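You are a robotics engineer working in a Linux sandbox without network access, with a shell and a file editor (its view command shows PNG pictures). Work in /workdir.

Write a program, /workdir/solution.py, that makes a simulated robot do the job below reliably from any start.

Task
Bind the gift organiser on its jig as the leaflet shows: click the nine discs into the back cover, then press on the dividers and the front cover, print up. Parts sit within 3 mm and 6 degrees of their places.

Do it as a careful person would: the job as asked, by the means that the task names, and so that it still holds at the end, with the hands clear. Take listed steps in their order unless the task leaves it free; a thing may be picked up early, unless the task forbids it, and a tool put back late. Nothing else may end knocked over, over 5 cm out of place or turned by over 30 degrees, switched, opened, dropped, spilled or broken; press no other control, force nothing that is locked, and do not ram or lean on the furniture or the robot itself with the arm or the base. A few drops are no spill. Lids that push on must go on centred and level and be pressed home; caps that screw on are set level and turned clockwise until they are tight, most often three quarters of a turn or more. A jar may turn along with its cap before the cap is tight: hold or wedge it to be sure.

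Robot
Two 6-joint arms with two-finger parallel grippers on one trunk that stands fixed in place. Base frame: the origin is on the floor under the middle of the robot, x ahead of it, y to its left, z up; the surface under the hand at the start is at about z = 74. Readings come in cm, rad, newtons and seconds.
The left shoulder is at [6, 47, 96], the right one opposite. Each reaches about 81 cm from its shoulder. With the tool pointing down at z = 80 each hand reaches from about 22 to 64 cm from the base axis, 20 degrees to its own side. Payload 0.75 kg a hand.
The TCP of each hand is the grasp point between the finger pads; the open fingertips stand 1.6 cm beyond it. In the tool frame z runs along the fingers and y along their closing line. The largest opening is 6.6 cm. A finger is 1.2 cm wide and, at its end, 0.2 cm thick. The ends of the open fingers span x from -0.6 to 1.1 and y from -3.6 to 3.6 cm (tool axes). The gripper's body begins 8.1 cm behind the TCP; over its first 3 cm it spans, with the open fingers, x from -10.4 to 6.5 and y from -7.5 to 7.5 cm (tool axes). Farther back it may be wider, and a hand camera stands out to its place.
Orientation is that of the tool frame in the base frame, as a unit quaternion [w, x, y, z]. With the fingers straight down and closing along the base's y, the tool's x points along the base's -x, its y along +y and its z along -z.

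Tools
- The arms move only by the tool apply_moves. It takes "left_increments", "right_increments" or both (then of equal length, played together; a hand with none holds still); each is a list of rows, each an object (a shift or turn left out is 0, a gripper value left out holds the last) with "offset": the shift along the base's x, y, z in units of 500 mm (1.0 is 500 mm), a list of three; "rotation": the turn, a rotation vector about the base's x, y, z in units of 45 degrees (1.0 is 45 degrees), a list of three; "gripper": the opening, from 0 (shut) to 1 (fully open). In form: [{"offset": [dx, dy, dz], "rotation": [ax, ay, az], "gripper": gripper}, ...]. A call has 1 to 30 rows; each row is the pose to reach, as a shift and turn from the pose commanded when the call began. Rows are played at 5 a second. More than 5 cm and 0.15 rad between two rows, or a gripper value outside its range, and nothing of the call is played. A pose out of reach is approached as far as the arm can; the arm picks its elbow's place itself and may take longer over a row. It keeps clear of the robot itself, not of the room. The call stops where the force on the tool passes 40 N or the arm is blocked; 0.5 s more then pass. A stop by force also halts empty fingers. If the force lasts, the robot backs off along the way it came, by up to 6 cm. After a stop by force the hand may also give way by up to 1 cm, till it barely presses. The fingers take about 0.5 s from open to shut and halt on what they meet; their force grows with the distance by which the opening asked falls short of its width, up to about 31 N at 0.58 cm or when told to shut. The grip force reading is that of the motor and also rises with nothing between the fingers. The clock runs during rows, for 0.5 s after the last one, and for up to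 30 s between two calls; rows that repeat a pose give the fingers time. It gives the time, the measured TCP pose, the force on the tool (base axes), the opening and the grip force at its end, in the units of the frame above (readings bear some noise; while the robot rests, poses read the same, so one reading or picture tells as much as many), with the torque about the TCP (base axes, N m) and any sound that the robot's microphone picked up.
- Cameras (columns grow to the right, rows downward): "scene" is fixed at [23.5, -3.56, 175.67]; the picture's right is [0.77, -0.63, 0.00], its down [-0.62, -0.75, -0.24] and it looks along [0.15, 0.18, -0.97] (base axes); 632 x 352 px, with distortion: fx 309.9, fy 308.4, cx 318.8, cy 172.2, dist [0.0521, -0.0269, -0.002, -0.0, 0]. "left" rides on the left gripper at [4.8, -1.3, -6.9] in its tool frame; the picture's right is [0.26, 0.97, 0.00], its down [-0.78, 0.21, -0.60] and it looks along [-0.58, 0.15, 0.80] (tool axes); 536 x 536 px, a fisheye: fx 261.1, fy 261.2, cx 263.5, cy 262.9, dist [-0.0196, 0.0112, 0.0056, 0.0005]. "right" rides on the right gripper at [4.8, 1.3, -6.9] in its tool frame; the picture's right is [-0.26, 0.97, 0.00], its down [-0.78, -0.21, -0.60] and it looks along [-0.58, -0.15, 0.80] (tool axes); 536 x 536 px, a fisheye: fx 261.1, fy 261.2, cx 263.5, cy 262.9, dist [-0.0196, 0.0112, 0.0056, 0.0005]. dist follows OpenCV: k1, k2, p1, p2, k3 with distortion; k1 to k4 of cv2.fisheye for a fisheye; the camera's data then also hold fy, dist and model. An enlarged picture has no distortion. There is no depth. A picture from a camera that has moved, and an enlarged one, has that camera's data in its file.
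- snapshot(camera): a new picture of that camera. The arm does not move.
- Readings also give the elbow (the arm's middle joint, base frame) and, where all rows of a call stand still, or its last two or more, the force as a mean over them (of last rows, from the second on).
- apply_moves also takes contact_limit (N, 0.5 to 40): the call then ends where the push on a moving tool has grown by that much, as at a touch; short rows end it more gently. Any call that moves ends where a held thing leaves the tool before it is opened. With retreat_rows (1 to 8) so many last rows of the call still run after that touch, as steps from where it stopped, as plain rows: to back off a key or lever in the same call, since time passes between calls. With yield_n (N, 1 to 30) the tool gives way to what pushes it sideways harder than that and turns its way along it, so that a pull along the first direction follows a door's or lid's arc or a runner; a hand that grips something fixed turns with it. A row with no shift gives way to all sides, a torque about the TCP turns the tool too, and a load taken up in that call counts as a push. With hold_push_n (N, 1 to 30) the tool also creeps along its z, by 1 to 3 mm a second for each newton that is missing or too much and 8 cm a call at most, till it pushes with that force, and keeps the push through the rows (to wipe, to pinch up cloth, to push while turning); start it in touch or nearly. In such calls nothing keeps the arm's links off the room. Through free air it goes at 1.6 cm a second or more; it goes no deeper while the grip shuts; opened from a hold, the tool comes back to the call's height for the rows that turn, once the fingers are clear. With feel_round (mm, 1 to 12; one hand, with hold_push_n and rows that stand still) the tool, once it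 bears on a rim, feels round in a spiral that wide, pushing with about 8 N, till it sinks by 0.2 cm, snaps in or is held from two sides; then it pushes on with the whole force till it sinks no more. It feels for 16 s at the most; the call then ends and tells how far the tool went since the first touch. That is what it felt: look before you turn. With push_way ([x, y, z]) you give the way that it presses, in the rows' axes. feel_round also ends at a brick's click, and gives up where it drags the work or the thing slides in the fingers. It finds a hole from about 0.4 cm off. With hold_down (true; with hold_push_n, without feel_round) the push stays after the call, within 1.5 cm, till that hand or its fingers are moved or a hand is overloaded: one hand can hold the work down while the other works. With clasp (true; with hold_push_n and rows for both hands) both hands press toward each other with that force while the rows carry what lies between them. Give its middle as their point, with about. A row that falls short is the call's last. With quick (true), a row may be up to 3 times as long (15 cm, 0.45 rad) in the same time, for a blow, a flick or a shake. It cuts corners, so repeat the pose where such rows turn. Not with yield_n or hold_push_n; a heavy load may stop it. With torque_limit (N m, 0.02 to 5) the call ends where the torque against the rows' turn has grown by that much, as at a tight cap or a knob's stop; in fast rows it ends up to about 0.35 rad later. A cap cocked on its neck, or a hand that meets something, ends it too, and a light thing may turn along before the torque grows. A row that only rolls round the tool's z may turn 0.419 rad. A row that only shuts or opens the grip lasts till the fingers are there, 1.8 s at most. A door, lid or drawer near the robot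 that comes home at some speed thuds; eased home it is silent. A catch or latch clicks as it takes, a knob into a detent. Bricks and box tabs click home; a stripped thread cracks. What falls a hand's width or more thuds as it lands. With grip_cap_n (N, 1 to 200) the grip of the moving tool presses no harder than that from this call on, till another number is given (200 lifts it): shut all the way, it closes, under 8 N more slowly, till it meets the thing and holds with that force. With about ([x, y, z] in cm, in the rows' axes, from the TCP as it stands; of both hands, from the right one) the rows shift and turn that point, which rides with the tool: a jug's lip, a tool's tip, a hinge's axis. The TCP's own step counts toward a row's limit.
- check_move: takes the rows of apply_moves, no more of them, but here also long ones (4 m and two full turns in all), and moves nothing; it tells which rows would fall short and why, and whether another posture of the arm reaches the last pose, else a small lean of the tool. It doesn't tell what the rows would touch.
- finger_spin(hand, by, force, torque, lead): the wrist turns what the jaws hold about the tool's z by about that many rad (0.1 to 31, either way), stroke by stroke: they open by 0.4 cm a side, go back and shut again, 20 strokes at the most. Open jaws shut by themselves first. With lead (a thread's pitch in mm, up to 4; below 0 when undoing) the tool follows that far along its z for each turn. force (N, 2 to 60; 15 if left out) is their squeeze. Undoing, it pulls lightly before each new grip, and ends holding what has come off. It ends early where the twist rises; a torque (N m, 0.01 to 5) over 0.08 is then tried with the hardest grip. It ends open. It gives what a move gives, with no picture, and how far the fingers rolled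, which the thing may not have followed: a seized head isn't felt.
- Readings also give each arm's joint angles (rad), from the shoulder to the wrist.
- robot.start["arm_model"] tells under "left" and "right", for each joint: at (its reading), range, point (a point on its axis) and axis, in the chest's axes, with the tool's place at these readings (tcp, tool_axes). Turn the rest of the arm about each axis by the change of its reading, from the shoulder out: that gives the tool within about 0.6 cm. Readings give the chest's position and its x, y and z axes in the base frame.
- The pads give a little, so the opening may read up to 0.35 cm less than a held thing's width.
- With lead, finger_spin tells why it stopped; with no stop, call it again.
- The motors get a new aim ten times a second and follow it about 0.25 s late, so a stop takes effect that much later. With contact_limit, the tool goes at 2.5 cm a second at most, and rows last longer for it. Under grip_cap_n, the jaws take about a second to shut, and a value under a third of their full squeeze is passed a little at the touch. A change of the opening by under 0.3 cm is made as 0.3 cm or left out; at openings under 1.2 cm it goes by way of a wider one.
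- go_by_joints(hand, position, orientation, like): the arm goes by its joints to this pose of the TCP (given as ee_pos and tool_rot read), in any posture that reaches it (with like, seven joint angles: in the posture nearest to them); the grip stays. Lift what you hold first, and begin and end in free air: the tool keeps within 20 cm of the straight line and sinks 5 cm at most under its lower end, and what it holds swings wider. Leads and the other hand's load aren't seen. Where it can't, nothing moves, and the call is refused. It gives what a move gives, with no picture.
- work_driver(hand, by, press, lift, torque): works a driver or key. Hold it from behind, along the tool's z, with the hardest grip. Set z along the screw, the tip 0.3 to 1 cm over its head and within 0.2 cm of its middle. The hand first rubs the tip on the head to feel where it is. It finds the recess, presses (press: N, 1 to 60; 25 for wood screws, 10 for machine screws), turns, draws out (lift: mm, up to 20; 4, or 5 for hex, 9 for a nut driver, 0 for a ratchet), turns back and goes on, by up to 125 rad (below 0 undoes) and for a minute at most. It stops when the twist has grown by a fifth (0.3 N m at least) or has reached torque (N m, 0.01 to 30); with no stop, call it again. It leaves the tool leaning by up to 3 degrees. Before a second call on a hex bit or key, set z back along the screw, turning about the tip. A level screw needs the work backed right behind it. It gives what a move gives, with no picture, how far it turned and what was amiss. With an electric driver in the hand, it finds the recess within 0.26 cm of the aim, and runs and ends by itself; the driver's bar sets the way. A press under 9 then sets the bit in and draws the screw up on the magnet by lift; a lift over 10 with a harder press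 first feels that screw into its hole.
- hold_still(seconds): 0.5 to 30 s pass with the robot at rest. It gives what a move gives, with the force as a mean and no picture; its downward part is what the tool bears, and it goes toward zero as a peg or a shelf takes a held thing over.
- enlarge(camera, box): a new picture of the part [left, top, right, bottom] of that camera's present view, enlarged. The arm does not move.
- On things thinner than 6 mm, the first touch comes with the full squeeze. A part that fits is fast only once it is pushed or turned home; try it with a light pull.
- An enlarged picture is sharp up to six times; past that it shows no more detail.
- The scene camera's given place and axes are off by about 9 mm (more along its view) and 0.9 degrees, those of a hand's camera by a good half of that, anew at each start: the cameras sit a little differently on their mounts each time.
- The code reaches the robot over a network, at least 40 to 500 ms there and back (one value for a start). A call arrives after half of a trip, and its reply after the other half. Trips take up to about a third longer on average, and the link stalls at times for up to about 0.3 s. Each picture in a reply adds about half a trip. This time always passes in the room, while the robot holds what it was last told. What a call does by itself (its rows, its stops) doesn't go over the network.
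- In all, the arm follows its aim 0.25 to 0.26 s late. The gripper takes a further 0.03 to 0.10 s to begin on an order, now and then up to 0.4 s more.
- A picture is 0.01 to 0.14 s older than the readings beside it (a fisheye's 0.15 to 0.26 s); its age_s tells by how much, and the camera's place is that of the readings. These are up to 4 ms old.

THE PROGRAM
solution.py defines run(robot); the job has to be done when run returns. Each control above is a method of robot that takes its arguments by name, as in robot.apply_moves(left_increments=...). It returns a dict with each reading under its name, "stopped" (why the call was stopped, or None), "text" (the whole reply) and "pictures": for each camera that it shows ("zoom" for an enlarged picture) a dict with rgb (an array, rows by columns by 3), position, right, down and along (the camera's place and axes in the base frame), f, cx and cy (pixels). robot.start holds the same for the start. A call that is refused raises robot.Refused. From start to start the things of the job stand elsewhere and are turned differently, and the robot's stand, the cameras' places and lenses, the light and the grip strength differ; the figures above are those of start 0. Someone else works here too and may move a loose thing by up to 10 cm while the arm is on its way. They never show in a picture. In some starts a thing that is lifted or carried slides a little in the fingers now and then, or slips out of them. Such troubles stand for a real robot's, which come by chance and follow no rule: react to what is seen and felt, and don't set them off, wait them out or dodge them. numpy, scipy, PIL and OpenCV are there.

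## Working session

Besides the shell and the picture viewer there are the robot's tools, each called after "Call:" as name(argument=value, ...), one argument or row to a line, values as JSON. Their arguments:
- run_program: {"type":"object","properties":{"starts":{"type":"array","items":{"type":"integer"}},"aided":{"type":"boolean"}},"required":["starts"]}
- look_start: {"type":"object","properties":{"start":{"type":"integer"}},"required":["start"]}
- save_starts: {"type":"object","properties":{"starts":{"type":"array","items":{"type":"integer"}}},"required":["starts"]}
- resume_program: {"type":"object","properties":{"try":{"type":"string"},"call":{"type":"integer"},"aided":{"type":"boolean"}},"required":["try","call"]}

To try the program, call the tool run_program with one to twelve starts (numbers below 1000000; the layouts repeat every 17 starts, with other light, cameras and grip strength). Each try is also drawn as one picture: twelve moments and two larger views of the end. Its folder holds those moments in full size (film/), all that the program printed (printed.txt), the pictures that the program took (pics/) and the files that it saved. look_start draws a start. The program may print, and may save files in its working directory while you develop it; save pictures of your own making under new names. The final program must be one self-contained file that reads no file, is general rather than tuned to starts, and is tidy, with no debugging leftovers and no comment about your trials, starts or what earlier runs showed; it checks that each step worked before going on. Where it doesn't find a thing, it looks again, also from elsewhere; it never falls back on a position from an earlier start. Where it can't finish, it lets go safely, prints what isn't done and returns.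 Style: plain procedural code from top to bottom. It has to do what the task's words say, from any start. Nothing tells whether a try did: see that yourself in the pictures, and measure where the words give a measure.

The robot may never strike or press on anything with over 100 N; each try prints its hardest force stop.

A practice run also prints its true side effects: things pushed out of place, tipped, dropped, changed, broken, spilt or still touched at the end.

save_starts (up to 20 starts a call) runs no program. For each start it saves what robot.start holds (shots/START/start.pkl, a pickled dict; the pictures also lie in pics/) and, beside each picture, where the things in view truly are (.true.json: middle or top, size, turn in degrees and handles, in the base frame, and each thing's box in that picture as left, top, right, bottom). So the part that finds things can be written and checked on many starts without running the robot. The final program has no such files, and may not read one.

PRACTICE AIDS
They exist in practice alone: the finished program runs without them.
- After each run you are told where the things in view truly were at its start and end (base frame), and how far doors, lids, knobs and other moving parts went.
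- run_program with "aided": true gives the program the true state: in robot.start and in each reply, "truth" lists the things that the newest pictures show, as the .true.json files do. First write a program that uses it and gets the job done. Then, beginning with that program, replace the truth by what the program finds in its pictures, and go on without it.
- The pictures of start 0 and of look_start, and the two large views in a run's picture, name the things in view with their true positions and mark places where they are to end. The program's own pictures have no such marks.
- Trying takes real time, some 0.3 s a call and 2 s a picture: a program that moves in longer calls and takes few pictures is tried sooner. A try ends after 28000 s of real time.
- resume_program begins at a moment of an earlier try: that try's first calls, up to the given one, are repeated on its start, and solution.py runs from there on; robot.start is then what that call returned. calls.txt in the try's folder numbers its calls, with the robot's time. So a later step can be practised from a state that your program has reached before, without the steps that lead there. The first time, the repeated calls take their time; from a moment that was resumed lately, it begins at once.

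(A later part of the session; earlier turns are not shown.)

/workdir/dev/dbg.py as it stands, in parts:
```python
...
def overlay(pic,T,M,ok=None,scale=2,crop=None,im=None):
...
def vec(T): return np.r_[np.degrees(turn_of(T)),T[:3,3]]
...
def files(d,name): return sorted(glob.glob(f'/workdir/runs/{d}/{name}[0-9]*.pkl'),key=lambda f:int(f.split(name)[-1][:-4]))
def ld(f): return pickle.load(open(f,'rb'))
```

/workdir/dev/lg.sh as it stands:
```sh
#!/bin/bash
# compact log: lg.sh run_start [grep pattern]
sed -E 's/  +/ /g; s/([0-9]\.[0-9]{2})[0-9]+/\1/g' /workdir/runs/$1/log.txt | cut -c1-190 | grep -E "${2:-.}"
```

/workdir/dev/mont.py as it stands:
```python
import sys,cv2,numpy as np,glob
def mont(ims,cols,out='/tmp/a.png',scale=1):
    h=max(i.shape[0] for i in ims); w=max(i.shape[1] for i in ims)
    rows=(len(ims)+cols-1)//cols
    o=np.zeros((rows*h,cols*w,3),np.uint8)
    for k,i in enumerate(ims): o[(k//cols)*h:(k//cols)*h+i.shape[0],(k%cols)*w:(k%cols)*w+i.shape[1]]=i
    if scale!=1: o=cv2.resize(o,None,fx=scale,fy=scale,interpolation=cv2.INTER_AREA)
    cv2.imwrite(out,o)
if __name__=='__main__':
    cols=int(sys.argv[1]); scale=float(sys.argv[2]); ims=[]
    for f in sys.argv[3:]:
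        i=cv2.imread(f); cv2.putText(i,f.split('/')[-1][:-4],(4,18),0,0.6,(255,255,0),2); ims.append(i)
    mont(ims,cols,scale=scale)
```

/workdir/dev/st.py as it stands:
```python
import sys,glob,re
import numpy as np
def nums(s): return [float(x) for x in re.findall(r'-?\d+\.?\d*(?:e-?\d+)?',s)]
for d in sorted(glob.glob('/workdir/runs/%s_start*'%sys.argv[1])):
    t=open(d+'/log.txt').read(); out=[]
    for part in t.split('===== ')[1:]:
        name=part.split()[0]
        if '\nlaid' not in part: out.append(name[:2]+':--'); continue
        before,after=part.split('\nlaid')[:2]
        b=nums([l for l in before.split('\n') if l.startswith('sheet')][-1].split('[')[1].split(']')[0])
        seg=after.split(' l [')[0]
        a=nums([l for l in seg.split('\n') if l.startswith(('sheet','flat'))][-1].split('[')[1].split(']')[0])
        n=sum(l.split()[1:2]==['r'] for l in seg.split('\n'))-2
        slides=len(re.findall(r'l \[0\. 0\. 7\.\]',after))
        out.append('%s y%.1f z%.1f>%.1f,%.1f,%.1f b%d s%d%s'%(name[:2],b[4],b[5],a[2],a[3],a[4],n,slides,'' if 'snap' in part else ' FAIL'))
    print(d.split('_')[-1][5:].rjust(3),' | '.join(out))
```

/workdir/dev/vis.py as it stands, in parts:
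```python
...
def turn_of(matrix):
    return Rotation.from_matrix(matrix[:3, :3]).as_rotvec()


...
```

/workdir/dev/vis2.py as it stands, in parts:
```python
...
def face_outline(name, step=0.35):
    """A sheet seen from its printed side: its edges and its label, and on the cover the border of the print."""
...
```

Call:
run_program(
  starts=[172,173,174,178,179,180,181,182,183,184,185,186],
)

```text
start 172: the program ran to its end; ended at 1036 s after 647 calls; force stops 0; side effects: none; picture: runs/032_start172/film.png
truly, at the start (base frame, cm): gold binding disc middle [33.1, 38.0, 76.3], turned -98.0 degrees; gold binding disc middle [32.4, 32.9, 76.3], turned -98.0 degrees; gold binding disc middle [31.7, 27.7, 76.3], turned -98.0 degrees; gold binding disc middle [40.0, 37.1, 76.3], turned -98.0 degrees; gold binding disc middle [39.3, 32.0, 76.3], turned -98.0 degrees; gold binding disc middle [38.7, 26.8, 76.3], turned -98.0 degrees; gold binding disc middle [47.0, 36.2, 76.3], turned -98.0 degrees; gold binding disc middle [46.3, 31.0, 76.3], turned -98.0 degrees; gold binding disc middle [45.6, 25.9, 76.3], turned -98.0 degrees; green budget divider middle [39.1, -19.7, 84.7], turned 81.0 degrees; yellow gifts divider middle [40.5, -10.8, 84.7], turned 81.0 degrees; pink cards divider middle [38.7, -22.7, 84.7], turned 81.0 degrees; purple party divider middle [40.0, -13.8, 84.7], turned 81.0 degrees; blue menu divider middle [39.6, -16.8, 84.7], turned 81.0 degrees; floral front cover middle [38.2, -25.7, 84.7], turned -99.0 degrees; red check back cover middle [39.4, 7.8, 76.7], turned -90.0 degrees
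truly, at the end (base frame, cm): gold binding disc middle [44.5, 17.9, 77.2], turned -90.0 degrees; gold binding disc middle [36.9, 17.9, 77.2], turned -90.0 degrees; gold binding disc middle [29.2, 17.8, 77.2], turned -89.0 degrees; gold binding disc middle [47.0, 17.9, 77.2], turned -89.0 degrees; gold binding disc middle [39.4, 17.9, 77.2], turned -90.0 degrees; gold binding disc middle [31.8, 17.8, 77.2], turned -89.0 degrees; gold binding disc middle [49.6, 17.9, 77.2], turned -90.0 degrees; gold binding disc middle [41.9, 17.9, 77.2], turned -90.0 degrees; gold binding disc middle [34.3, 17.9, 77.2], turned -90.0 degrees; green budget divider middle [39.4, 7.9, 76.8], turned -90.0 degrees; yellow gifts divider middle [39.4, 7.9, 77.0], turned -90.0 degrees; pink cards divider middle [39.4, 7.9, 77.2], turned -90.0 degrees; purple party divider middle [39.5, 7.9, 77.4], turned -89.0 degrees; blue menu divider middle [39.5, 7.9, 77.5], turned -90.0 degrees; floral front cover middle [39.2, 6.7, 78.1], turned -90.0 degrees; red check back cover middle [39.4, 7.9, 76.7], turned -90.0 degrees
Not done: these sheets are not bound: floral

start 173: the program ran to its end; ended at 790 s after 576 calls; force stops 1, the hardest at 40 N; side effects: none; picture: runs/032_start173/film.png
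truly, at the start (base frame, cm): gold binding disc middle [43.4, 39.5, 76.3], turned -87.0 degrees; gold binding disc middle [43.7, 34.3, 76.3], turned -87.0 degrees; gold binding disc middle [44.0, 29.1, 76.3], turned -87.0 degrees; gold binding disc middle [50.4, 39.9, 76.3], turned -87.0 degrees; gold binding disc middle [50.7, 34.7, 76.3], turned -87.0 degrees; gold binding disc middle [51.0, 29.5, 76.3], turned -87.0 degrees; gold binding disc middle [57.3, 40.3, 76.3], turned -87.0 degrees; gold binding disc middle [57.6, 35.1, 76.3], turned -87.0 degrees; gold binding disc middle [57.9, 29.9, 76.3], turned -87.0 degrees; green budget divider middle [50.4, -20.8, 84.7], turned 81.0 degrees; yellow gifts divider middle [51.8, -11.9, 84.7], turned 81.0 degrees; pink cards divider middle [49.9, -23.8, 84.7], turned 81.0 degrees; purple party divider middle [51.3, -14.9, 84.7], turned 81.0 degrees; blue menu divider middle [50.9, -17.9, 84.7], turned 81.0 degrees; floral front cover middle [49.5, -26.8, 84.7], turned -99.0 degrees; disc holder middle [50.7, 34.7, 74.8], turned -87.0 degrees
truly, at the end (base frame, cm): gold binding disc middle [54.5, 17.9, 77.2], turned -90.0 degrees; gold binding disc middle [46.9, 17.9, 77.2], turned -89.0 degrees; gold binding disc middle [39.3, 17.9, 77.2], turned -89.0 degrees; gold binding disc middle [57.1, 17.9, 77.2], turned -90.0 degrees; gold binding disc middle [49.4, 17.9, 77.2], turned -90.0 degrees; gold binding disc middle [41.8, 17.9, 77.2], turned -90.0 degrees; gold binding disc middle [59.6, 17.9, 77.2], turned -89.0 degrees; gold binding disc middle [52.0, 17.9, 77.2], turned -90.0 degrees; gold binding disc middle [44.4, 17.9, 77.2], turned -90.0 degrees; green budget divider middle [49.4, 7.9, 76.8],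 turned -90.0 degrees; yellow gifts divider middle [49.4, 7.9, 77.0], turned -90.0 degrees; pink cards divider middle [49.5, 7.9, 77.2], turned -90.0 degrees; purple party divider middle [49.5, 7.9, 77.4], turned -90.0 degrees; blue menu divider middle [49.4, 7.9, 77.5], turned -90.0 degrees; floral front cover middle [49.4, 7.9, 77.7], turned -90.0 degrees; red check back cover middle [49.4, 7.9, 76.7], turned -90.0 degrees
Done: nine discs, five dividers and the front cover clicked home.

start 174: the program ran to its end; ended at 853 s after 531 calls; force stops 0; side effects: none; picture: runs/032_start174/film.png
truly, at the start (base frame, cm): gold binding disc middle [40.8, 45.4, 76.3], turned -103.0 degrees; gold binding disc middle [39.6, 40.3, 76.3], turned -103.0 degrees; gold binding disc middle [38.4, 35.2, 76.3], turned -103.0 degrees; gold binding disc middle [47.6, 43.7, 76.3], turned -103.0 degrees; gold binding disc middle [46.4, 38.7, 76.3], turned -103.0 degrees; gold binding disc middle [45.2, 33.6, 76.3], turned -103.0 degrees; gold binding disc middle [54.4, 42.1, 76.3], turned -103.0 degrees; gold binding disc middle [53.2, 37.1, 76.3], turned -103.0 degrees; gold binding disc middle [52.0, 32.0, 76.3], turned -103.0 degrees; green budget divider middle [43.4, -15.7, 84.7], turned 104.0 degrees; yellow gifts divider middle [41.2, -6.9, 84.7], turned 104.0 degrees; pink cards divider middle [44.2, -18.6, 84.7], turned 104.0 degrees; purple party divider middle [41.9, -9.8, 84.7], turned 104.0 degrees; blue menu divider middle [42.7, -12.7, 84.7], turned 104.0 degrees; floral front cover middle [44.9, -21.5, 84.7], turned -76.0 degrees; disc holder middle [46.4, 38.7, 74.8], turned -103.0 degrees
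truly, at the end (base frame, cm): gold binding disc middle [49.5, 22.8, 77.2], turned -90.0 degrees; gold binding disc middle [41.9, 22.8, 77.2], turned -90.0 degrees; gold binding disc middle [34.2, 22.8, 77.2], turned -90.0 degrees; gold binding disc middle [52.0, 22.8, 77.2], turned -91.0 degrees; gold binding disc middle [44.4, 22.8, 77.2], turned -89.0 degrees; gold binding disc middle [36.8, 22.8, 77.2], turned -89.0 degrees; gold binding disc middle [54.6, 22.9, 77.2], turned -89.0 degrees; gold binding disc middle [46.9, 22.8, 77.2], turned -90.0 degrees; gold binding disc middle [39.3, 22.8, 77.2], turned -90.0 degrees; green budget divider middle [44.4, 12.8, 76.8], turned -90.0 degrees; yellow gifts divider middle [44.4, 12.8, 77.0], turned -90.0 degrees; pink cards divider middle [44.4, 12.8, 77.2], turned -90.0 degrees; purple party divider middle [44.4, 12.8, 77.4], turned -90.0 degrees; blue menu divider middle [44.5, 12.8, 77.5], turned -89.0 degrees; floral front cover middle [44.4, 12.8, 77.7], turned -90.0 degrees; red check back cover middle [44.4, 12.8, 76.7], turned -90.0 degrees
Done: nine discs, five dividers and the front cover clicked home.

start 178: the program ran to its end; ended at 971 s after 683 calls; force stops 0; side effects: none; picture: runs/032_start178/film.png
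truly, at the start (base frame, cm): gold binding disc middle [31.9, 38.4, 76.3], turned -85.0 degrees; gold binding disc middle [32.3, 33.2, 76.3], turned -85.0 degrees; gold binding disc middle [32.7, 28.0, 76.3], turned -85.0 degrees; gold binding disc middle [38.8, 39.0, 76.3], turned -85.0 degrees; gold binding disc middle [39.3, 33.8, 76.3], turned -85.0 degrees; gold binding disc middle [39.7, 28.6, 76.3], turned -85.0 degrees; gold binding disc middle [45.8, 39.5, 76.3], turned -85.0 degrees; gold binding disc middle [46.2, 34.4, 76.3], turned -85.0 degrees; gold binding disc middle [46.7, 29.2, 76.3], turned -85.0 degrees; green budget divider middle [39.4, -19.9, 84.7], turned 90.0 degrees; yellow gifts divider middle [39.4, -10.9, 84.7], turned 90.0 degrees; pink cards divider middle [39.4, -22.9, 84.7], turned 90.0 degrees; purple party divider middle [39.4, -13.9, 84.7], turned 90.0 degrees; blue menu divider middle [39.4, -16.9, 84.7], turned 90.0 degrees; floral front cover middle [39.4, -26.0, 84.7], turned -90.0 degrees; red check back cover middle [39.4, 7.8, 76.7], turned -90.0 degrees
truly, at the end (base frame, cm): gold binding disc middle [44.5, 17.9, 77.2], turned -90.0 degrees; gold binding disc middle [36.9, 17.9, 77.2], turned -90.0 degrees; gold binding disc middle [29.3, 17.9, 77.2], turned -90.0 degrees; gold binding disc middle [47.0, 17.8, 77.2], turned -90.0 degrees; gold binding disc middle [39.4, 17.9, 77.2], turned -90.0 degrees; gold binding disc middle [31.8, 17.9, 77.2], turned -90.0 degrees; gold binding disc middle [49.6, 17.8, 77.2], turned -91.0 degrees; gold binding disc middle [42.0, 17.9, 77.2], turned -89.0 degrees; gold binding disc middle [34.3, 17.9, 77.2], turned -90.0 degrees; green budget divider middle [39.4, 7.9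, 76.8], turned -90.0 degrees; yellow gifts divider middle [39.4, 7.9, 77.0], turned -90.0 degrees; pink cards divider middle [39.4, 7.9, 77.2], turned -90.0 degrees; purple party divider middle [39.5, 7.9, 77.4], turned -90.0 degrees; blue menu divider middle [39.5, 7.9, 77.5], turned -90.0 degrees; floral front cover middle [39.3, 6.7, 78.1], turned -90.0 degrees; red check back cover middle [39.4, 7.9, 76.7], turned -90.0 degrees
Not done: these sheets are not bound: floral

start 179: the program ran to its end; ended at 815 s after 544 calls; force stops 0; side effects: none; picture: runs/032_start179/film.png
truly, at the start (base frame, cm): gold binding disc middle [30.6, 36.6, 76.3], turned -77.0 degrees; gold binding disc middle [31.7, 31.5, 76.3], turned -77.0 degrees; gold binding disc middle [32.9, 26.4, 76.3], turned -77.0 degrees; gold binding disc middle [37.4, 38.1, 76.3], turned -77.0 degrees; gold binding disc middle [38.6, 33.0, 76.3], turned -77.0 degrees; gold binding disc middle [39.7, 27.9, 76.3], turned -77.0 degrees; gold binding disc middle [44.3, 39.6, 76.3], turned -77.0 degrees; gold binding disc middle [45.4, 34.5, 76.3], turned -77.0 degrees; gold binding disc middle [46.5, 29.4, 76.3], turned -77.0 degrees; green budget divider middle [38.5, -19.8, 84.7], turned 92.0 degrees; yellow gifts divider middle [38.2, -10.8, 84.7], turned 92.0 degrees; pink cards divider middle [38.7, -22.8, 84.7], turned 92.0 degrees; purple party divider middle [38.3, -13.8, 84.7], turned 92.0 degrees; blue menu divider middle [38.4, -16.8, 84.7], turned 92.0 degrees; floral front cover middle [38.8, -25.9, 84.7], turned -88.0 degrees; red check back cover middle [39.4, 7.8, 76.7], turned -90.0 degrees
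truly, at the end (base frame, cm): gold binding disc middle [44.5, 17.8, 77.2], turned -90.0 degrees; gold binding disc middle [36.9, 17.8, 77.2], turned -90.0 degrees; gold binding disc middle [29.3, 17.9, 77.2], turned -90.0 degrees; gold binding disc middle [47.1, 17.8, 77.2], turned -91.0 degrees; gold binding disc middle [39.4, 17.8, 77.2], turned -90.0 degrees; gold binding disc middle [31.8, 17.8, 77.2], turned -90.0 degrees; gold binding disc middle [49.6, 17.8, 77.2], turned -90.0 degrees; gold binding disc middle [42.0, 17.8, 77.2], turned -91.0 degrees; gold binding disc middle [34.4, 17.8, 77.2], turned -89.0 degrees; green budget divider middle [39.5, 7.8, 76.8], turned -90.0 degrees; yellow gifts divider middle [39.4, 7.8, 77.0], turned -90.0 degrees; pink cards divider middle [39.4, 7.8, 77.2], turned -91.0 degrees; purple party divider middle [39.4, 7.8, 77.4], turned -90.0 degrees; blue menu divider middle [39.5, 7.8, 77.5], turned -89.0 degrees; floral front cover middle [39.4, 7.8, 77.7], turned -90.0 degrees; red check back cover middle [39.4, 7.8, 76.7], turned -90.0 degrees
Done: nine discs, five dividers and the front cover clicked home.

start 180: the program ran to its end; ended at 992 s after 643 calls; force stops 0; side effects: none; picture: runs/032_start180/film.png
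truly, at the start (base frame, cm): gold binding disc middle [35.5, 45.4, 76.3], turned -95.0 degrees; gold binding disc middle [35.0, 40.2, 76.3], turned -95.0 degrees; gold binding disc middle [34.6, 35.1, 76.3], turned -95.0 degrees; gold binding disc middle [42.5, 44.8, 76.3], turned -95.0 degrees; gold binding disc middle [42.0, 39.6, 76.3], turned -95.0 degrees; gold binding disc middle [41.5, 34.4, 76.3], turned -95.0 degrees; gold binding disc middle [49.4, 44.1, 76.3], turned -95.0 degrees; gold binding disc middle [49.0, 39.0, 76.3], turned -95.0 degrees; gold binding disc middle [48.5, 33.8, 76.3], turned -95.0 degrees; green budget divider middle [39.1, -15.6, 84.7], turned 89.0 degrees; yellow gifts divider middle [39.2, -6.6, 84.7], turned 89.0 degrees; pink cards divider middle [39.1, -18.6, 84.7], turned 89.0 degrees; purple party divider middle [39.2, -9.6, 84.7], turned 89.0 degrees; blue menu divider middle [39.2, -12.6, 84.7], turned 89.0 degrees; floral front cover middle [39.0, -21.7, 84.7], turned -91.0 degrees; red check back cover middle [39.4, 12.8, 76.7], turned -90.0 degrees
truly, at the end (base frame, cm): gold binding disc middle [44.1, 23.0, 77.2], turned -89.0 degrees; gold binding disc middle [36.5, 22.9, 77.2], turned -89.0 degrees; gold binding disc middle [28.9, 22.8, 77.2], turned -89.0 degrees; gold binding disc middle [46.6, 23.0, 77.2], turned -89.0 degrees; gold binding disc middle [39.0, 22.9, 77.2], turned -89.0 degrees; gold binding disc middle [31.4, 22.8, 77.2], turned -88.0 degrees; gold binding disc middle [49.2, 23.1, 77.2], turned -89.0 degrees; gold binding disc middle [41.6, 23.0, 77.2], turned -89.0 degrees; gold binding disc middle [33.9, 22.8, 77.2], turned -89.0 degrees; green budget divider middle [39.1, 12.9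, 76.8], turned -89.0 degrees; yellow gifts divider middle [39.2, 12.9, 77.0], turned -89.0 degrees; pink cards divider middle [39.2, 12.9, 77.2], turned -89.0 degrees; purple party divider middle [39.2, 12.9, 77.4], turned -89.0 degrees; blue menu divider middle [39.2, 12.9, 77.5], turned -89.0 degrees; floral front cover middle [39.2, 12.9, 77.7], turned -89.0 degrees; red check back cover middle [39.2, 12.9, 76.7], turned -89.0 degrees
Done: nine discs, five dividers and the front cover clicked home.

start 181: the program ran to its end; ended at 880 s after 563 calls; force stops 0; side effects: none; picture: runs/032_start181/film.png
truly, at the start (base frame, cm): gold binding disc middle [32.8, 38.4, 76.3], turned -89.0 degrees; gold binding disc middle [32.9, 33.2, 76.3], turned -89.0 degrees; gold binding disc middle [33.1, 28.0, 76.3], turned -89.0 degrees; gold binding disc middle [39.8, 38.6, 76.3], turned -89.0 degrees; gold binding disc middle [39.9, 33.4, 76.3], turned -89.0 degrees; gold binding disc middle [40.1, 28.2, 76.3], turned -89.0 degrees; gold binding disc middle [46.8, 38.8, 76.3], turned -89.0 degrees; gold binding disc middle [46.9, 33.6, 76.3], turned -89.0 degrees; gold binding disc middle [47.1, 28.4, 76.3], turned -89.0 degrees; green budget divider middle [39.7, -19.4, 84.7], turned 97.0 degrees; yellow gifts divider middle [38.6, -10.5, 84.7], turned 97.0 degrees; pink cards divider middle [40.1, -22.4, 84.7], turned 97.0 degrees; purple party divider middle [39.0, -13.5, 84.7], turned 97.0 degrees; blue menu divider middle [39.4, -16.5, 84.7], turned 97.0 degrees; floral front cover middle [40.5, -25.5, 84.7], turned -83.0 degrees; disc holder middle [39.9, 33.4, 74.8], turned -89.0 degrees
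truly, at the end (base frame, cm): gold binding disc middle [44.5, 17.8, 77.2], turned -90.0 degrees; gold binding disc middle [36.8, 17.8, 77.2], turned -90.0 degrees; gold binding disc middle [29.2, 17.8, 77.2], turned -90.0 degrees; gold binding disc middle [47.0, 17.8, 77.2], turned -90.0 degrees; gold binding disc middle [39.4, 17.8, 77.2], turned -90.0 degrees; gold binding disc middle [31.8, 17.8, 77.2], turned -89.0 degrees; gold binding disc middle [49.5, 17.8, 77.2], turned -90.0 degrees; gold binding disc middle [41.9, 17.8, 77.2], turned -90.0 degrees; gold binding disc middle [34.3, 17.8, 77.2], turned -90.0 degrees; green budget divider middle [39.4, 7.8, 76.8], turned -90.0 degrees; yellow gifts divider middle [39.4, 7.8, 77.0], turned -90.0 degrees; pink cards divider middle [39.4, 7.8, 77.2], turned -90.0 degrees; purple party divider middle [39.3, 7.8, 77.4], turned -90.0 degrees; blue menu divider middle [39.4, 7.8, 77.5], turned -90.0 degrees; floral front cover middle [39.4, 7.8, 77.7], turned -90.0 degrees; red check back cover middle [39.4, 7.8, 76.7], turned -90.0 degrees
Done: nine discs, five dividers and the front cover clicked home.

start 182: the program ran to its end; ended at 904 s after 538 calls; force stops 0; side effects: none; picture: runs/032_start182/film.png
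truly, at the start (base frame, cm): gold binding disc middle [33.4, 39.4, 76.3], turned -100.0 degrees; gold binding disc middle [32.5, 34.3, 76.3], turned -100.0 degrees; gold binding disc middle [31.6, 29.2, 76.3], turned -100.0 degrees; gold binding disc middle [40.3, 38.2, 76.3], turned -100.0 degrees; gold binding disc middle [39.4, 33.0, 76.3], turned -100.0 degrees; gold binding disc middle [38.5, 27.9, 76.3], turned -100.0 degrees; gold binding disc middle [47.2, 36.9, 76.3], turned -100.0 degrees; gold binding disc middle [46.3, 31.8, 76.3], turned -100.0 degrees; gold binding disc middle [45.3, 26.7, 76.3], turned -100.0 degrees; green budget divider middle [39.1, -20.8, 84.7], turned 102.0 degrees; yellow gifts divider middle [37.3, -12.0, 84.7], turned 102.0 degrees; pink cards divider middle [39.7, -23.8, 84.7], turned 102.0 degrees; purple party divider middle [37.9, -15.0, 84.7], turned 102.0 degrees; blue menu divider middle [38.5, -17.9, 84.7], turned 102.0 degrees; floral front cover middle [40.4, -26.8, 84.7], turned -78.0 degrees; disc holder middle [39.4, 33.0, 74.8], turned -100.0 degrees
truly, at the end (base frame, cm): gold binding disc middle [44.5, 17.8, 77.2], turned -89.0 degrees; gold binding disc middle [36.8, 17.8, 77.2], turned -89.0 degrees; gold binding disc middle [29.2, 17.8, 77.2], turned -90.0 degrees; gold binding disc middle [47.0, 17.8, 77.2], turned -90.0 degrees; gold binding disc middle [39.4, 17.8, 77.2], turned -89.0 degrees; gold binding disc middle [31.8, 17.8, 77.2], turned -89.0 degrees; gold binding disc middle [49.5, 17.8, 77.2], turned -89.0 degrees; gold binding disc middle [41.9, 17.8, 77.2], turned -90.0 degrees; gold binding disc middle [34.3, 17.8, 77.2], turned -89.0 degrees; green budget divider middle [39.4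, 7.8, 76.8], turned -90.0 degrees; yellow gifts divider middle [39.4, 7.8, 77.0], turned -90.0 degrees; pink cards divider middle [39.4, 7.8, 77.2], turned -90.0 degrees; purple party divider middle [39.5, 7.8, 77.4], turned -90.0 degrees; blue menu divider middle [39.4, 7.8, 77.5], turned -90.0 degrees; floral front cover middle [39.4, 7.8, 77.7], turned -90.0 degrees; red check back cover middle [39.4, 7.8, 76.7], turned -90.0 degrees
Done: nine discs, five dividers and the front cover clicked home.

start 183: the program ran to its end; ended at 979 s after 670 calls; force stops 0; side effects: none; picture: runs/032_start183/film.png
truly, at the start (base frame, cm): gold binding disc middle [34.1, 42.8, 76.3], turned -75.0 degrees; gold binding disc middle [35.5, 37.8, 76.3], turned -75.0 degrees; gold binding disc middle [36.9, 32.7, 76.3], turned -75.0 degrees; gold binding disc middle [40.9, 44.6, 76.3], turned -75.0 degrees; gold binding disc middle [42.3, 39.6, 76.3], turned -75.0 degrees; gold binding disc middle [43.6, 34.6, 76.3], turned -75.0 degrees; gold binding disc middle [47.7, 46.4, 76.3], turned -75.0 degrees; gold binding disc middle [49.0, 41.4, 76.3], turned -75.0 degrees; gold binding disc middle [50.4, 36.4, 76.3], turned -75.0 degrees; green budget divider middle [39.3, -15.5, 84.7], turned 82.0 degrees; yellow gifts divider middle [40.5, -6.6, 84.7], turned 82.0 degrees; pink cards divider middle [38.9, -18.5, 84.7], turned 82.0 degrees; purple party divider middle [40.1, -9.5, 84.7], turned 82.0 degrees; blue menu divider middle [39.7, -12.5, 84.7], turned 82.0 degrees; floral front cover middle [38.4, -21.5, 84.7], turned -98.0 degrees; red check back cover middle [39.4, 12.8, 76.7], turned -90.0 degrees
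truly, at the end (base frame, cm): gold binding disc middle [44.2, 23.1, 77.2], turned -90.0 degrees; gold binding disc middle [36.5, 22.9, 77.2], turned -90.0 degrees; gold binding disc middle [28.9, 22.8, 77.2], turned -90.0 degrees; gold binding disc middle [46.7, 23.1, 77.2], turned -90.0 degrees; gold binding disc middle [39.1, 23.0, 77.2], turned -90.0 degrees; gold binding disc middle [31.5, 22.9, 77.2], turned -89.0 degrees; gold binding disc middle [49.2, 23.1, 77.2], turned -89.0 degrees; gold binding disc middle [41.6, 23.0, 77.2], turned -90.0 degrees; gold binding disc middle [34.0, 22.9, 77.2], turned -89.0 degrees; green budget divider middle [39.2, 13.0, 76.8], turned -89.0 degrees; yellow gifts divider middle [39.2, 13.0, 77.0], turned -89.0 degrees; pink cards divider middle [39.1, 13.0, 77.2], turned -90.0 degrees; purple party divider middle [39.3, 13.0, 77.4], turned -89.0 degrees; blue menu divider middle [39.2, 13.0, 77.5], turned -89.0 degrees; floral front cover middle [39.2, 11.8, 78.1], turned -89.0 degrees; red check back cover middle [39.2, 13.0, 76.7], turned -89.0 degrees
Not done: these sheets are not bound: floral

start 184: the program ran to its end; ended at 979 s after 572 calls; force stops 1, the hardest at 40 N; side effects: none; picture: runs/032_start184/film.png
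truly, at the start (base frame, cm): gold binding disc middle [39.7, 42.7, 76.3], turned -94.0 degrees; gold binding disc middle [39.3, 37.5, 76.3], turned -94.0 degrees; gold binding disc middle [38.9, 32.3, 76.3], turned -94.0 degrees; gold binding disc middle [46.7, 42.2, 76.3], turned -94.0 degrees; gold binding disc middle [46.3, 37.0, 76.3], turned -94.0 degrees; gold binding disc middle [45.9, 31.8, 76.3], turned -94.0 degrees; gold binding disc middle [53.6, 41.7, 76.3], turned -94.0 degrees; gold binding disc middle [53.2, 36.5, 76.3], turned -94.0 degrees; gold binding disc middle [52.9, 31.3, 76.3], turned -94.0 degrees; green budget divider middle [43.9, -15.4, 84.7], turned 85.0 degrees; yellow gifts divider middle [44.7, -6.4, 84.7], turned 85.0 degrees; pink cards divider middle [43.7, -18.4, 84.7], turned 85.0 degrees; purple party divider middle [44.4, -9.4, 84.7], turned 85.0 degrees; blue menu divider middle [44.2, -12.4, 84.7], turned 85.0 degrees; floral front cover middle [43.4, -21.5, 84.7], turned -95.0 degrees; disc holder middle [46.3, 37.0, 74.8], turned -94.0 degrees
truly, at the end (base frame, cm): gold binding disc middle [49.5, 22.9, 77.2], turned -89.0 degrees; gold binding disc middle [41.9, 22.9, 77.2], turned -90.0 degrees; gold binding disc middle [34.3, 22.9, 77.2], turned -90.0 degrees; gold binding disc middle [52.0, 22.9, 77.2], turned -90.0 degrees; gold binding disc middle [44.4, 22.9, 77.2], turned -90.0 degrees; gold binding disc middle [36.8, 22.9, 77.2], turned -90.0 degrees; gold binding disc middle [54.6, 22.9, 77.2], turned -90.0 degrees; gold binding disc middle [47.0, 22.9, 77.2], turned -90.0 degrees; gold binding disc middle [39.3, 22.9, 77.2], turned -90.0 degrees; green budget divider middle [44.4, 12.9, 76.8], turned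 -90.0 degrees; yellow gifts divider middle [44.4, 12.9, 77.0], turned -90.0 degrees; pink cards divider middle [44.5, 12.9, 77.2], turned -90.0 degrees; purple party divider middle [44.5, 12.9, 77.4], turned -90.0 degrees; blue menu divider middle [44.5, 12.9, 77.5], turned -89.0 degrees; floral front cover middle [44.4, 12.9, 77.7], turned -90.0 degrees; red check back cover middle [44.4, 12.9, 76.7], turned -90.0 degrees
Done: nine discs, five dividers and the front cover clicked home.

start 185: the program ran to its end; ended at 1154 s after 681 calls; force stops 0; side effects: none; picture: runs/032_start185/film.png
truly, at the start (base frame, cm): gold binding disc middle [34.6, 39.6, 76.3], turned -91.0 degrees; gold binding disc middle [34.5, 34.4, 76.3], turned -91.0 degrees; gold binding disc middle [34.5, 29.2, 76.3], turned -91.0 degrees; gold binding disc middle [41.6, 39.6, 76.3], turned -91.0 degrees; gold binding disc middle [41.5, 34.4, 76.3], turned -91.0 degrees; gold binding disc middle [41.5, 29.2, 76.3], turned -91.0 degrees; gold binding disc middle [48.6, 39.5, 76.3], turned -91.0 degrees; gold binding disc middle [48.5, 34.3, 76.3], turned -91.0 degrees; gold binding disc middle [48.5, 29.1, 76.3], turned -91.0 degrees; green budget divider middle [41.4, -20.8, 84.7], turned 87.0 degrees; yellow gifts divider middle [41.8, -11.8, 84.7], turned 87.0 degrees; pink cards divider middle [41.3, -23.8, 84.7], turned 87.0 degrees; purple party divider middle [41.7, -14.8, 84.7], turned 87.0 degrees; blue menu divider middle [41.5, -17.8, 84.7], turned 87.0 degrees; floral front cover middle [41.1, -26.9, 84.7], turned -93.0 degrees; disc holder middle [41.5, 34.4, 74.8], turned -91.0 degrees
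truly, at the end (base frame, cm): gold binding disc middle [44.5, 17.8, 77.2], turned -90.0 degrees; gold binding disc middle [36.9, 17.9, 77.2], turned -90.0 degrees; gold binding disc middle [29.3, 17.9, 77.2], turned -90.0 degrees; gold binding disc middle [47.1, 17.8, 77.2], turned -90.0 degrees; gold binding disc middle [39.4, 17.8, 77.2], turned -90.0 degrees; gold binding disc middle [31.8, 17.9, 77.2], turned -91.0 degrees; gold binding disc middle [49.6, 17.8, 77.2], turned -90.0 degrees; gold binding disc middle [42.0, 17.8, 77.2], turned -91.0 degrees; gold binding disc middle [34.4, 17.9, 77.2], turned -90.0 degrees; green budget divider middle [39.4, 7.8, 76.8], turned -90.0 degrees; yellow gifts divider middle [39.5, 7.8, 77.0], turned -90.0 degrees; pink cards divider middle [39.4, 7.8, 77.2], turned -90.0 degrees; purple party divider middle [39.5, 7.8, 77.4], turned -90.0 degrees; blue menu divider middle [39.5, 7.8, 77.5], turned -90.0 degrees; floral front cover middle [39.4, 6.7, 78.1], turned -90.0 degrees; red check back cover middle [39.4, 7.8, 76.7], turned -90.0 degrees
Not done: these sheets are not bound: floral

start 186: the program ran to its end; ended at 1085 s after 658 calls; force stops 0; side effects: none; picture: runs/032_start186/film.png
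truly, at the start (base frame, cm): gold binding disc middle [34.9, 39.5, 76.3], turned -92.0 degrees; gold binding disc middle [34.7, 34.3, 76.3], turned -92.0 degrees; gold binding disc middle [34.5, 29.1, 76.3], turned -92.0 degrees; gold binding disc middle [41.9, 39.2, 76.3], turned -92.0 degrees; gold binding disc middle [41.7, 34.0, 76.3], turned -92.0 degrees; gold binding disc middle [41.5, 28.8, 76.3], turned -92.0 degrees; gold binding disc middle [48.9, 38.9, 76.3], turned -92.0 degrees; gold binding disc middle [48.7, 33.7, 76.3], turned -92.0 degrees; gold binding disc middle [48.5, 28.5, 76.3], turned -92.0 degrees; green budget divider middle [39.2, -20.1, 84.7], turned 92.0 degrees; yellow gifts divider middle [38.9, -11.1, 84.7], turned 92.0 degrees; pink cards divider middle [39.4, -23.1, 84.7], turned 92.0 degrees; purple party divider middle [39.0, -14.1, 84.7], turned 92.0 degrees; blue menu divider middle [39.1, -17.1, 84.7], turned 92.0 degrees; floral front cover middle [39.5, -26.2, 84.7], turned -88.0 degrees; disc holder middle [41.7, 34.0, 74.8], turned -92.0 degrees
truly, at the end (base frame, cm): gold binding disc middle [44.6, 17.8, 77.2], turned -90.0 degrees; gold binding disc middle [37.0, 17.9, 77.2], turned -90.0 degrees; gold binding disc middle [29.3, 17.9, 77.2], turned -90.0 degrees; gold binding disc middle [47.1, 17.8, 77.2], turned -90.0 degrees; gold binding disc middle [39.5, 17.9, 77.2], turned -90.0 degrees; gold binding disc middle [31.9, 17.9, 77.2], turned -90.0 degrees; gold binding disc middle [49.7, 17.8, 77.2], turned -91.0 degrees; gold binding disc middle [42.0, 17.9, 77.2], turned -90.0 degrees; gold binding disc middle [34.4, 17.9, 77.2], turned -90.0 degrees; green budget divider middle [39.5, 7.9, 76.8],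 turned -90.0 degrees; yellow gifts divider middle [39.4, 7.9, 77.0], turned -90.0 degrees; pink cards divider middle [39.5, 7.9, 77.2], turned -90.0 degrees; purple party divider middle [39.5, 7.9, 77.4], turned -90.0 degrees; blue menu divider middle [39.5, 7.9, 77.5], turned -90.0 degrees; floral front cover middle [39.4, 6.7, 78.1], turned -90.0 degrees; red check back cover middle [39.5, 7.9, 76.7], turned -90.0 degrees
Not done: these sheets are not bound: floral
```

```bash
cd /workdir/dev; python3 st.py '032'; ./lg.sh 032_start178 | awk '/^laid/{n++} n==6' | grep -E '^laid|^sheet|^flat| r \[' | head -30 | cut -c1-130
```

```text
172 gr y-0.5 z0.9>-0.2,0.0,-0.4 b1 s0 | ye y-0.5 z1.1>-1.2,0.1,-0.5 b0 s1 | pi y-0.4 z1.0>0.0,-0.0,-0.5 b1 s0 | pu y-0.3 z1.1>0.3,0.1,-0.5 b0 s0 | bl y-0.2 z1.2>0.1,-0.0,-0.5 b0 s0 | fl y-0.7 z1.4>0.8,0.0,-3.0 b1 s9 FAIL
173 gr y-0.6 z0.9>-2.1,0.0,-0.8 b0 s1 | ye y-0.6 z1.0>-0.2,0.0,-0.4 b1 s0 | pi y-0.7 z0.8>-0.0,0.0,-0.5 b0 s0 | pu y-0.6 z0.9>-0.0,0.0,-0.5 b0 s0 | bl y-0.3 z1.3>-0.4,0.1,-0.5 b0 s0 | fl y-0.5 z1.6>-0.2,0.0,-0.4 b0 s0
174 gr y-0.2 z1.1>-1.6,-0.0,-0.7 b0 s1 | ye y-0.4 z1.2>-0.5,-0.0,-0.5 b0 s0 | pi y-0.8 z0.8>-0.6,0.0,-0.5 b0 s0 | pu y-0.6 z0.8>-0.5,0.0,-0.5 b0 s0 | bl y-0.4 z1.4>0.2,0.0,-0.4 b0 s0 | fl y-0.4 z1.6>0.1,-0.0,-0.4 b0 s0
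178 gr y-0.4 z1.2>-1.2,-0.0,-0.7 b0 s1 | ye y-0.4 z1.2>-0.3,0.0,-0.5 b0 s0 | pi y-0.5 z1.1>0.0,-0.0,-0.5 b0 s0 | pu y-0.2 z1.0>0.2,0.0,-0.5 b0 s0 | bl y-0.6 z1.1>-0.1,-0.0,-0.5 b0 s0 | fl y-0.5 z1.5>1.0,-0.1,-2.3 b0 s9 FAIL
179 gr y-0.4 z1.1>0.5,0.0,-0.5 b0 s0 | ye y-0.4 z1.1>-0.0,-0.0,-0.6 b0 s0 | pi y-0.5 z1.2>-0.5,0.0,-0.5 b0 s0 | pu y-0.5 z0.6>-0.3,0.0,-0.5 b0 s0 | bl y-0.7 z0.9>0.3,-0.0,-0.5 b0 s0 | fl y-0.4 z1.5>0.3,0.0,-1.2 b0 s1
180 gr y-0.4 z1.2>-2.6,0.0,-0.8 b0 s1 | ye y-0.5 z1.0>0.1,0.0,-0.5 b0 s0 | pi y-0.4 z1.1>-0.0,0.0,-0.5 b0 s0 | pu y-0.4 z0.8>11.4,-0.4,-5.5 b0 s6 | bl y-0.5 z1.2>0.1,-0.0,-0.5 b0 s0 | fl y-0.7 z1.6>0.5,-0.1,-1.4 b0 s1
181 gr y-0.5 z1.1>-1.3,-0.0,-0.8 b0 s1 | ye y-0.5 z1.1>-0.1,-0.0,-0.5 b0 s0 | pi y-0.5 z0.9>-0.2,-0.0,-0.5 b0 s0 | pu y-0.2 z1.2>-0.7,-0.0,-0.5 b0 s0 | bl y-0.5 z1.2>-0.2,0.0,-0.5 b0 s0 | fl y-0.5 z1.1>0.5,-0.1,-1.4 b0 s1
182 gr y-0.5 z1.1>-1.3,0.1,-0.7 b1 s1 | ye y-0.4 z1.2>-0.2,-0.0,-0.5 b0 s0 | pi y-0.5 z1.0>-0.2,-0.0,-0.6 b0 s0 | pu y-0.3 z0.9>-0.0,-0.0,-0.5 b0 s0 | bl y-0.6 z1.0>-0.3,-0.0,-0.5 b0 s0 | fl y-0.4 z0.9>0.1,-0.0,-0.5 b0 s0
183 gr y-0.4 z0.8>-1.8,-0.1,-0.8 b0 s2 | ye y-0.5 z1.2>0.3,-0.1,-0.5 b0 s0 | pi y-0.7 z0.7>-0.3,-0.1,-0.5 b0 s0 | pu y-0.6 z0.8>0.1,-0.0,-0.5 b0 s0 | bl y-0.6 z1.0>2.1,-0.7,-6.1 b0 s2 | fl y-0.5 z1.3>0.5,-0.3,-2.5 b0 s9 FAIL
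184 gr y-0.4 z1.1>-1.2,0.0,-0.7 b0 s1 | ye y-0.7 z0.9>-0.7,0.0,-0.4 b0 s0 | pi y-0.4 z1.0>0.7,-0.1,-0.5 b0 s0 | pu y-0.2 z0.8>0.2,0.0,-0.5 b0 s0 | bl y-0.5 z1.3>0.3,0.1,-0.4 b0 s0 | fl y-0.6 z1.1>0.1,-0.1,-0.5 b0 s0
185 gr y-0.5 z1.1>-1.2,-0.1,-0.8 b0 s1 | ye y-0.6 z0.8>0.2,-0.0,-0.4 b0 s0 | pi y-0.4 z1.0>-0.2,-0.0,-0.5 b0 s0 | pu y-0.3 z0.6>0.3,0.0,-0.6 b0 s0 | bl y-0.5 z1.3>-0.3,-0.0,-0.5 b0 s0 | fl y-0.5 z1.3>1.0,-0.3,-3.4 b0 s9 FAIL
186 gr y-0.4 z1.1>0.1,0.1,-0.5 b1 s0 | ye y-0.6 z1.1>-0.7,0.0,-0.6 b0 s1 | pi y-0.5 z0.9>-0.3,0.0,-0.5 b0 s0 | pu y-0.2 z1.2>-0.1,-0.0,-0.5 b0 s0 | bl y-0.5 z1.2>-0.0,0.1,-0.5 b0 s0 | fl y-0.5 z1.2>0.7,-0.1,-2.4 b0 s9 FAIL
laid [ 1.02 1.27 -1.4 1.66 -0.7 1.17]
sheet floral [-2.89 -0.1 1.02 -0.06 -2.27 1.1 ] 0.81 [-2.89 -0.1 1.02 -0.06 -1.82 -0.32]
 740.7 r [ 0.17 0.45 21.01] 7 p [ 38.23 3. 107.37] F [-0.8, -4.4, -7.2] w 6.6 0.1 
 742.7 r [ -8.79 -16.1 2.18] 7 g6.6 p [ 29.46 -12.56 111.82] F [4.6, 12.3, 4.2] w 6.6 0.0 
sheet floral [-2.55 -0.24 0.39 -0.2 -1.57 1.12] 0.76 [-2.55 -0.24 0.39 -0.2 -1.12 -0.3 ]
sheet floral [-2.63 -0.12 0.31 -0.17 -1.59 1.09] 0.78 [-2.63 -0.12 0.31 -0.17 -1.14 -0.33]
sheet floral [-2.52 -0.23 0.37 -0.18 -1.56 1.14] 0.76 [-2.52 -0.23 0.37 -0.18 -1.11 -0.28]
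sheet floral [-2.57 -0.18 0.35 -0.18 -1.57 1.12] 0.76 [-2.57 -0.18 0.35 -0.18 -1.12 -0.3 ]
sheet floral [-2.62 -0.16 0.35 -0.19 -1.58 1.09] 0.79 [-2.62 -0.16 0.35 -0.19 -1.13 -0.33]
sheet floral [-2.65 -0.16 0.31 -0.19 -1.58 1.09] 0.78 [-2.65 -0.16 0.31 -0.19 -1.13 -0.33]
sheet floral [-2.61 -0.19 0.36 -0.19 -1.58 1.1 ] 0.78 [-2.61 -0.19 0.36 -0.19 -1.13 -0.32]
sheet floral [-2.6 -0.2 0.34 -0.19 -1.58 1.1 ] 0.78 [-2.6 -0.2 0.34 -0.19 -1.13 -0.32]
sheet floral [-2.65 -0.1 0.3 -0.18 -1.59 1.08] 0.79 [-2.65 -0.1 0.3 -0.18 -1.14 -0.34]
```

```bash
cd /workdir/dev && cat > t.py <<'EOF'
from dbg import *
ims=[]
for d,name in (('032_start180','purple'),('032_start183','blue'),('032_start185','floral')):
    fs=[ld(f) for f in files(d,'sheet')]
    fs=[f for f in fs if f[3]==name and np.degrees(turn_of(f[2]))[0]>-75]
    k=next(i for i,f in enumerate(fs) if np.degrees(turn_of(f[2]))[0]>-30)
    for f in (fs[k-1],fs[k]):
        pic,eye,S,name,on,guess,spread,pivot=f
        ims.append(overlay(pic,eye@S,face_outline(name)[::3],None,scale=2,crop=(120,50,420,370))); print(d,vec(S),on.mean())
cv2.imwrite('/tmp/a.png',np.vstack([np.hstack(ims[0::2]),np.hstack(ims[1::2])]))
EOF
python3 t.py; for x in "180 4" "183 5" "185 6"; do set -- $x; ./lg.sh 032_start$1 | grep -B2 -A3 '^laid' | awk -v k=$2 '/^--/{n++} n==k-1' | cut -c1-140; done
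```

```text
032_start180 [-57.811  -0.142   0.377  -0.008  -0.37    0.848] 0.8360215053763441
032_start180 [ 2.302  1.155  4.209 -0.151 -0.319  1.124] 0.41397849462365593
032_start183 [-58.73    0.136   0.178  -0.024  -0.641   1.038] 0.8659517426273459
032_start183 [-4.801 -0.11  -0.726 -0.23  -0.13   1.313] 0.5013404825737265
032_start185 [-58.382   0.006   0.024   0.088  -0.462   1.321] 0.7127329192546584
032_start185 [ 2.068 -0.374  2.214 -0.476 -1.32   1.574] 0.37111801242236025
--
 671.8 r [0. 0. 0.] 2 g1.0 p [30.65 14.31 92.23] F [-2.9, -19.2, 1.3] w 1.02 0.0 
 677.7 r [ 6.43 -5.26 -3.35] 26 g6.6 p [36.81 8.96 86.57] F [5.2, 21.2, -5.1] w 6.54 0.1 
laid [ 1.7 0.75 -1.41 1.72 -0.65 1.28]
glance [ 0.03 0.07 -0.01 -0.06 0.02 -0.01]
sheet purple [ 2.3 1.15 4.21 -0.15 -0.32 1.12] 0.41 [ 2.3 1.15 4.21 -0.15 0.13 0.1 ]
sheet purple [-3.97 0.31 11.41 -0.39 -5.47 0.93] 0.90 [-3.95 0.51 5.41 0.23 -0.99 0.53]
--
 648.7 r [0. 0. 0.] 2 g1.0 p [30.93 13.94 92.17] F [-3.0, -20.1, 0.6] w 1.04 0.1 
 654.5 r [ 6.44 -5.26 -3.5 ] 26 g6.6 p [37.25 8.69 86.67] F [5.7, 21.6, -4.6] w 6.6 0.0 
laid [ 1.16 0.73 -1.29 1.55 -0.71 1.34]
glance [ 0.04 -0.05 0.05 0.05 0.02 -0.02]
sheet blue [-4.8 -0.11 -0.73 -0.23 -0.13 1.31] 0.50 [-4.8 -0.11 -0.73 -0.23 0.32 0.09]
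sheet blue [-3.44 -0.3 2.12 -0.7 -6.07 1.03] 0.91 [-3.44 -0.3 2.12 -0.07 -1.7 0.36]
--
 870.2 r [0. 0. 0.] 2 g1.0 p [30.67 8.34 92.65] F [-2.7, -13.4, 0.7] w 1.02 0.4 
 876.2 r [ 6.49 -5.73 -3.91] 26 g6.6 p [36.97 2.77 87.28] F [4.6, 13.0, -3.4] w 6.6 0.0 
laid [ 0.83 0.44 -0.68 1.05 -0.27 0.9 ]
glance [ 0.01 -0.07 0.1 0.07 -0. -0.02]
sheet floral [ 2.07 -0.37 2.21 -0.48 -1.32 1.57] 0.37 [ 2.07 -0.37 2.21 -0.48 -0.87 0.15]
sheet floral [-3.18 0.16 1.01 -0.26 -3.35 1.09] 0.74 [-3.18 0.22 -0.99 0.08 0.12 0.17]
```

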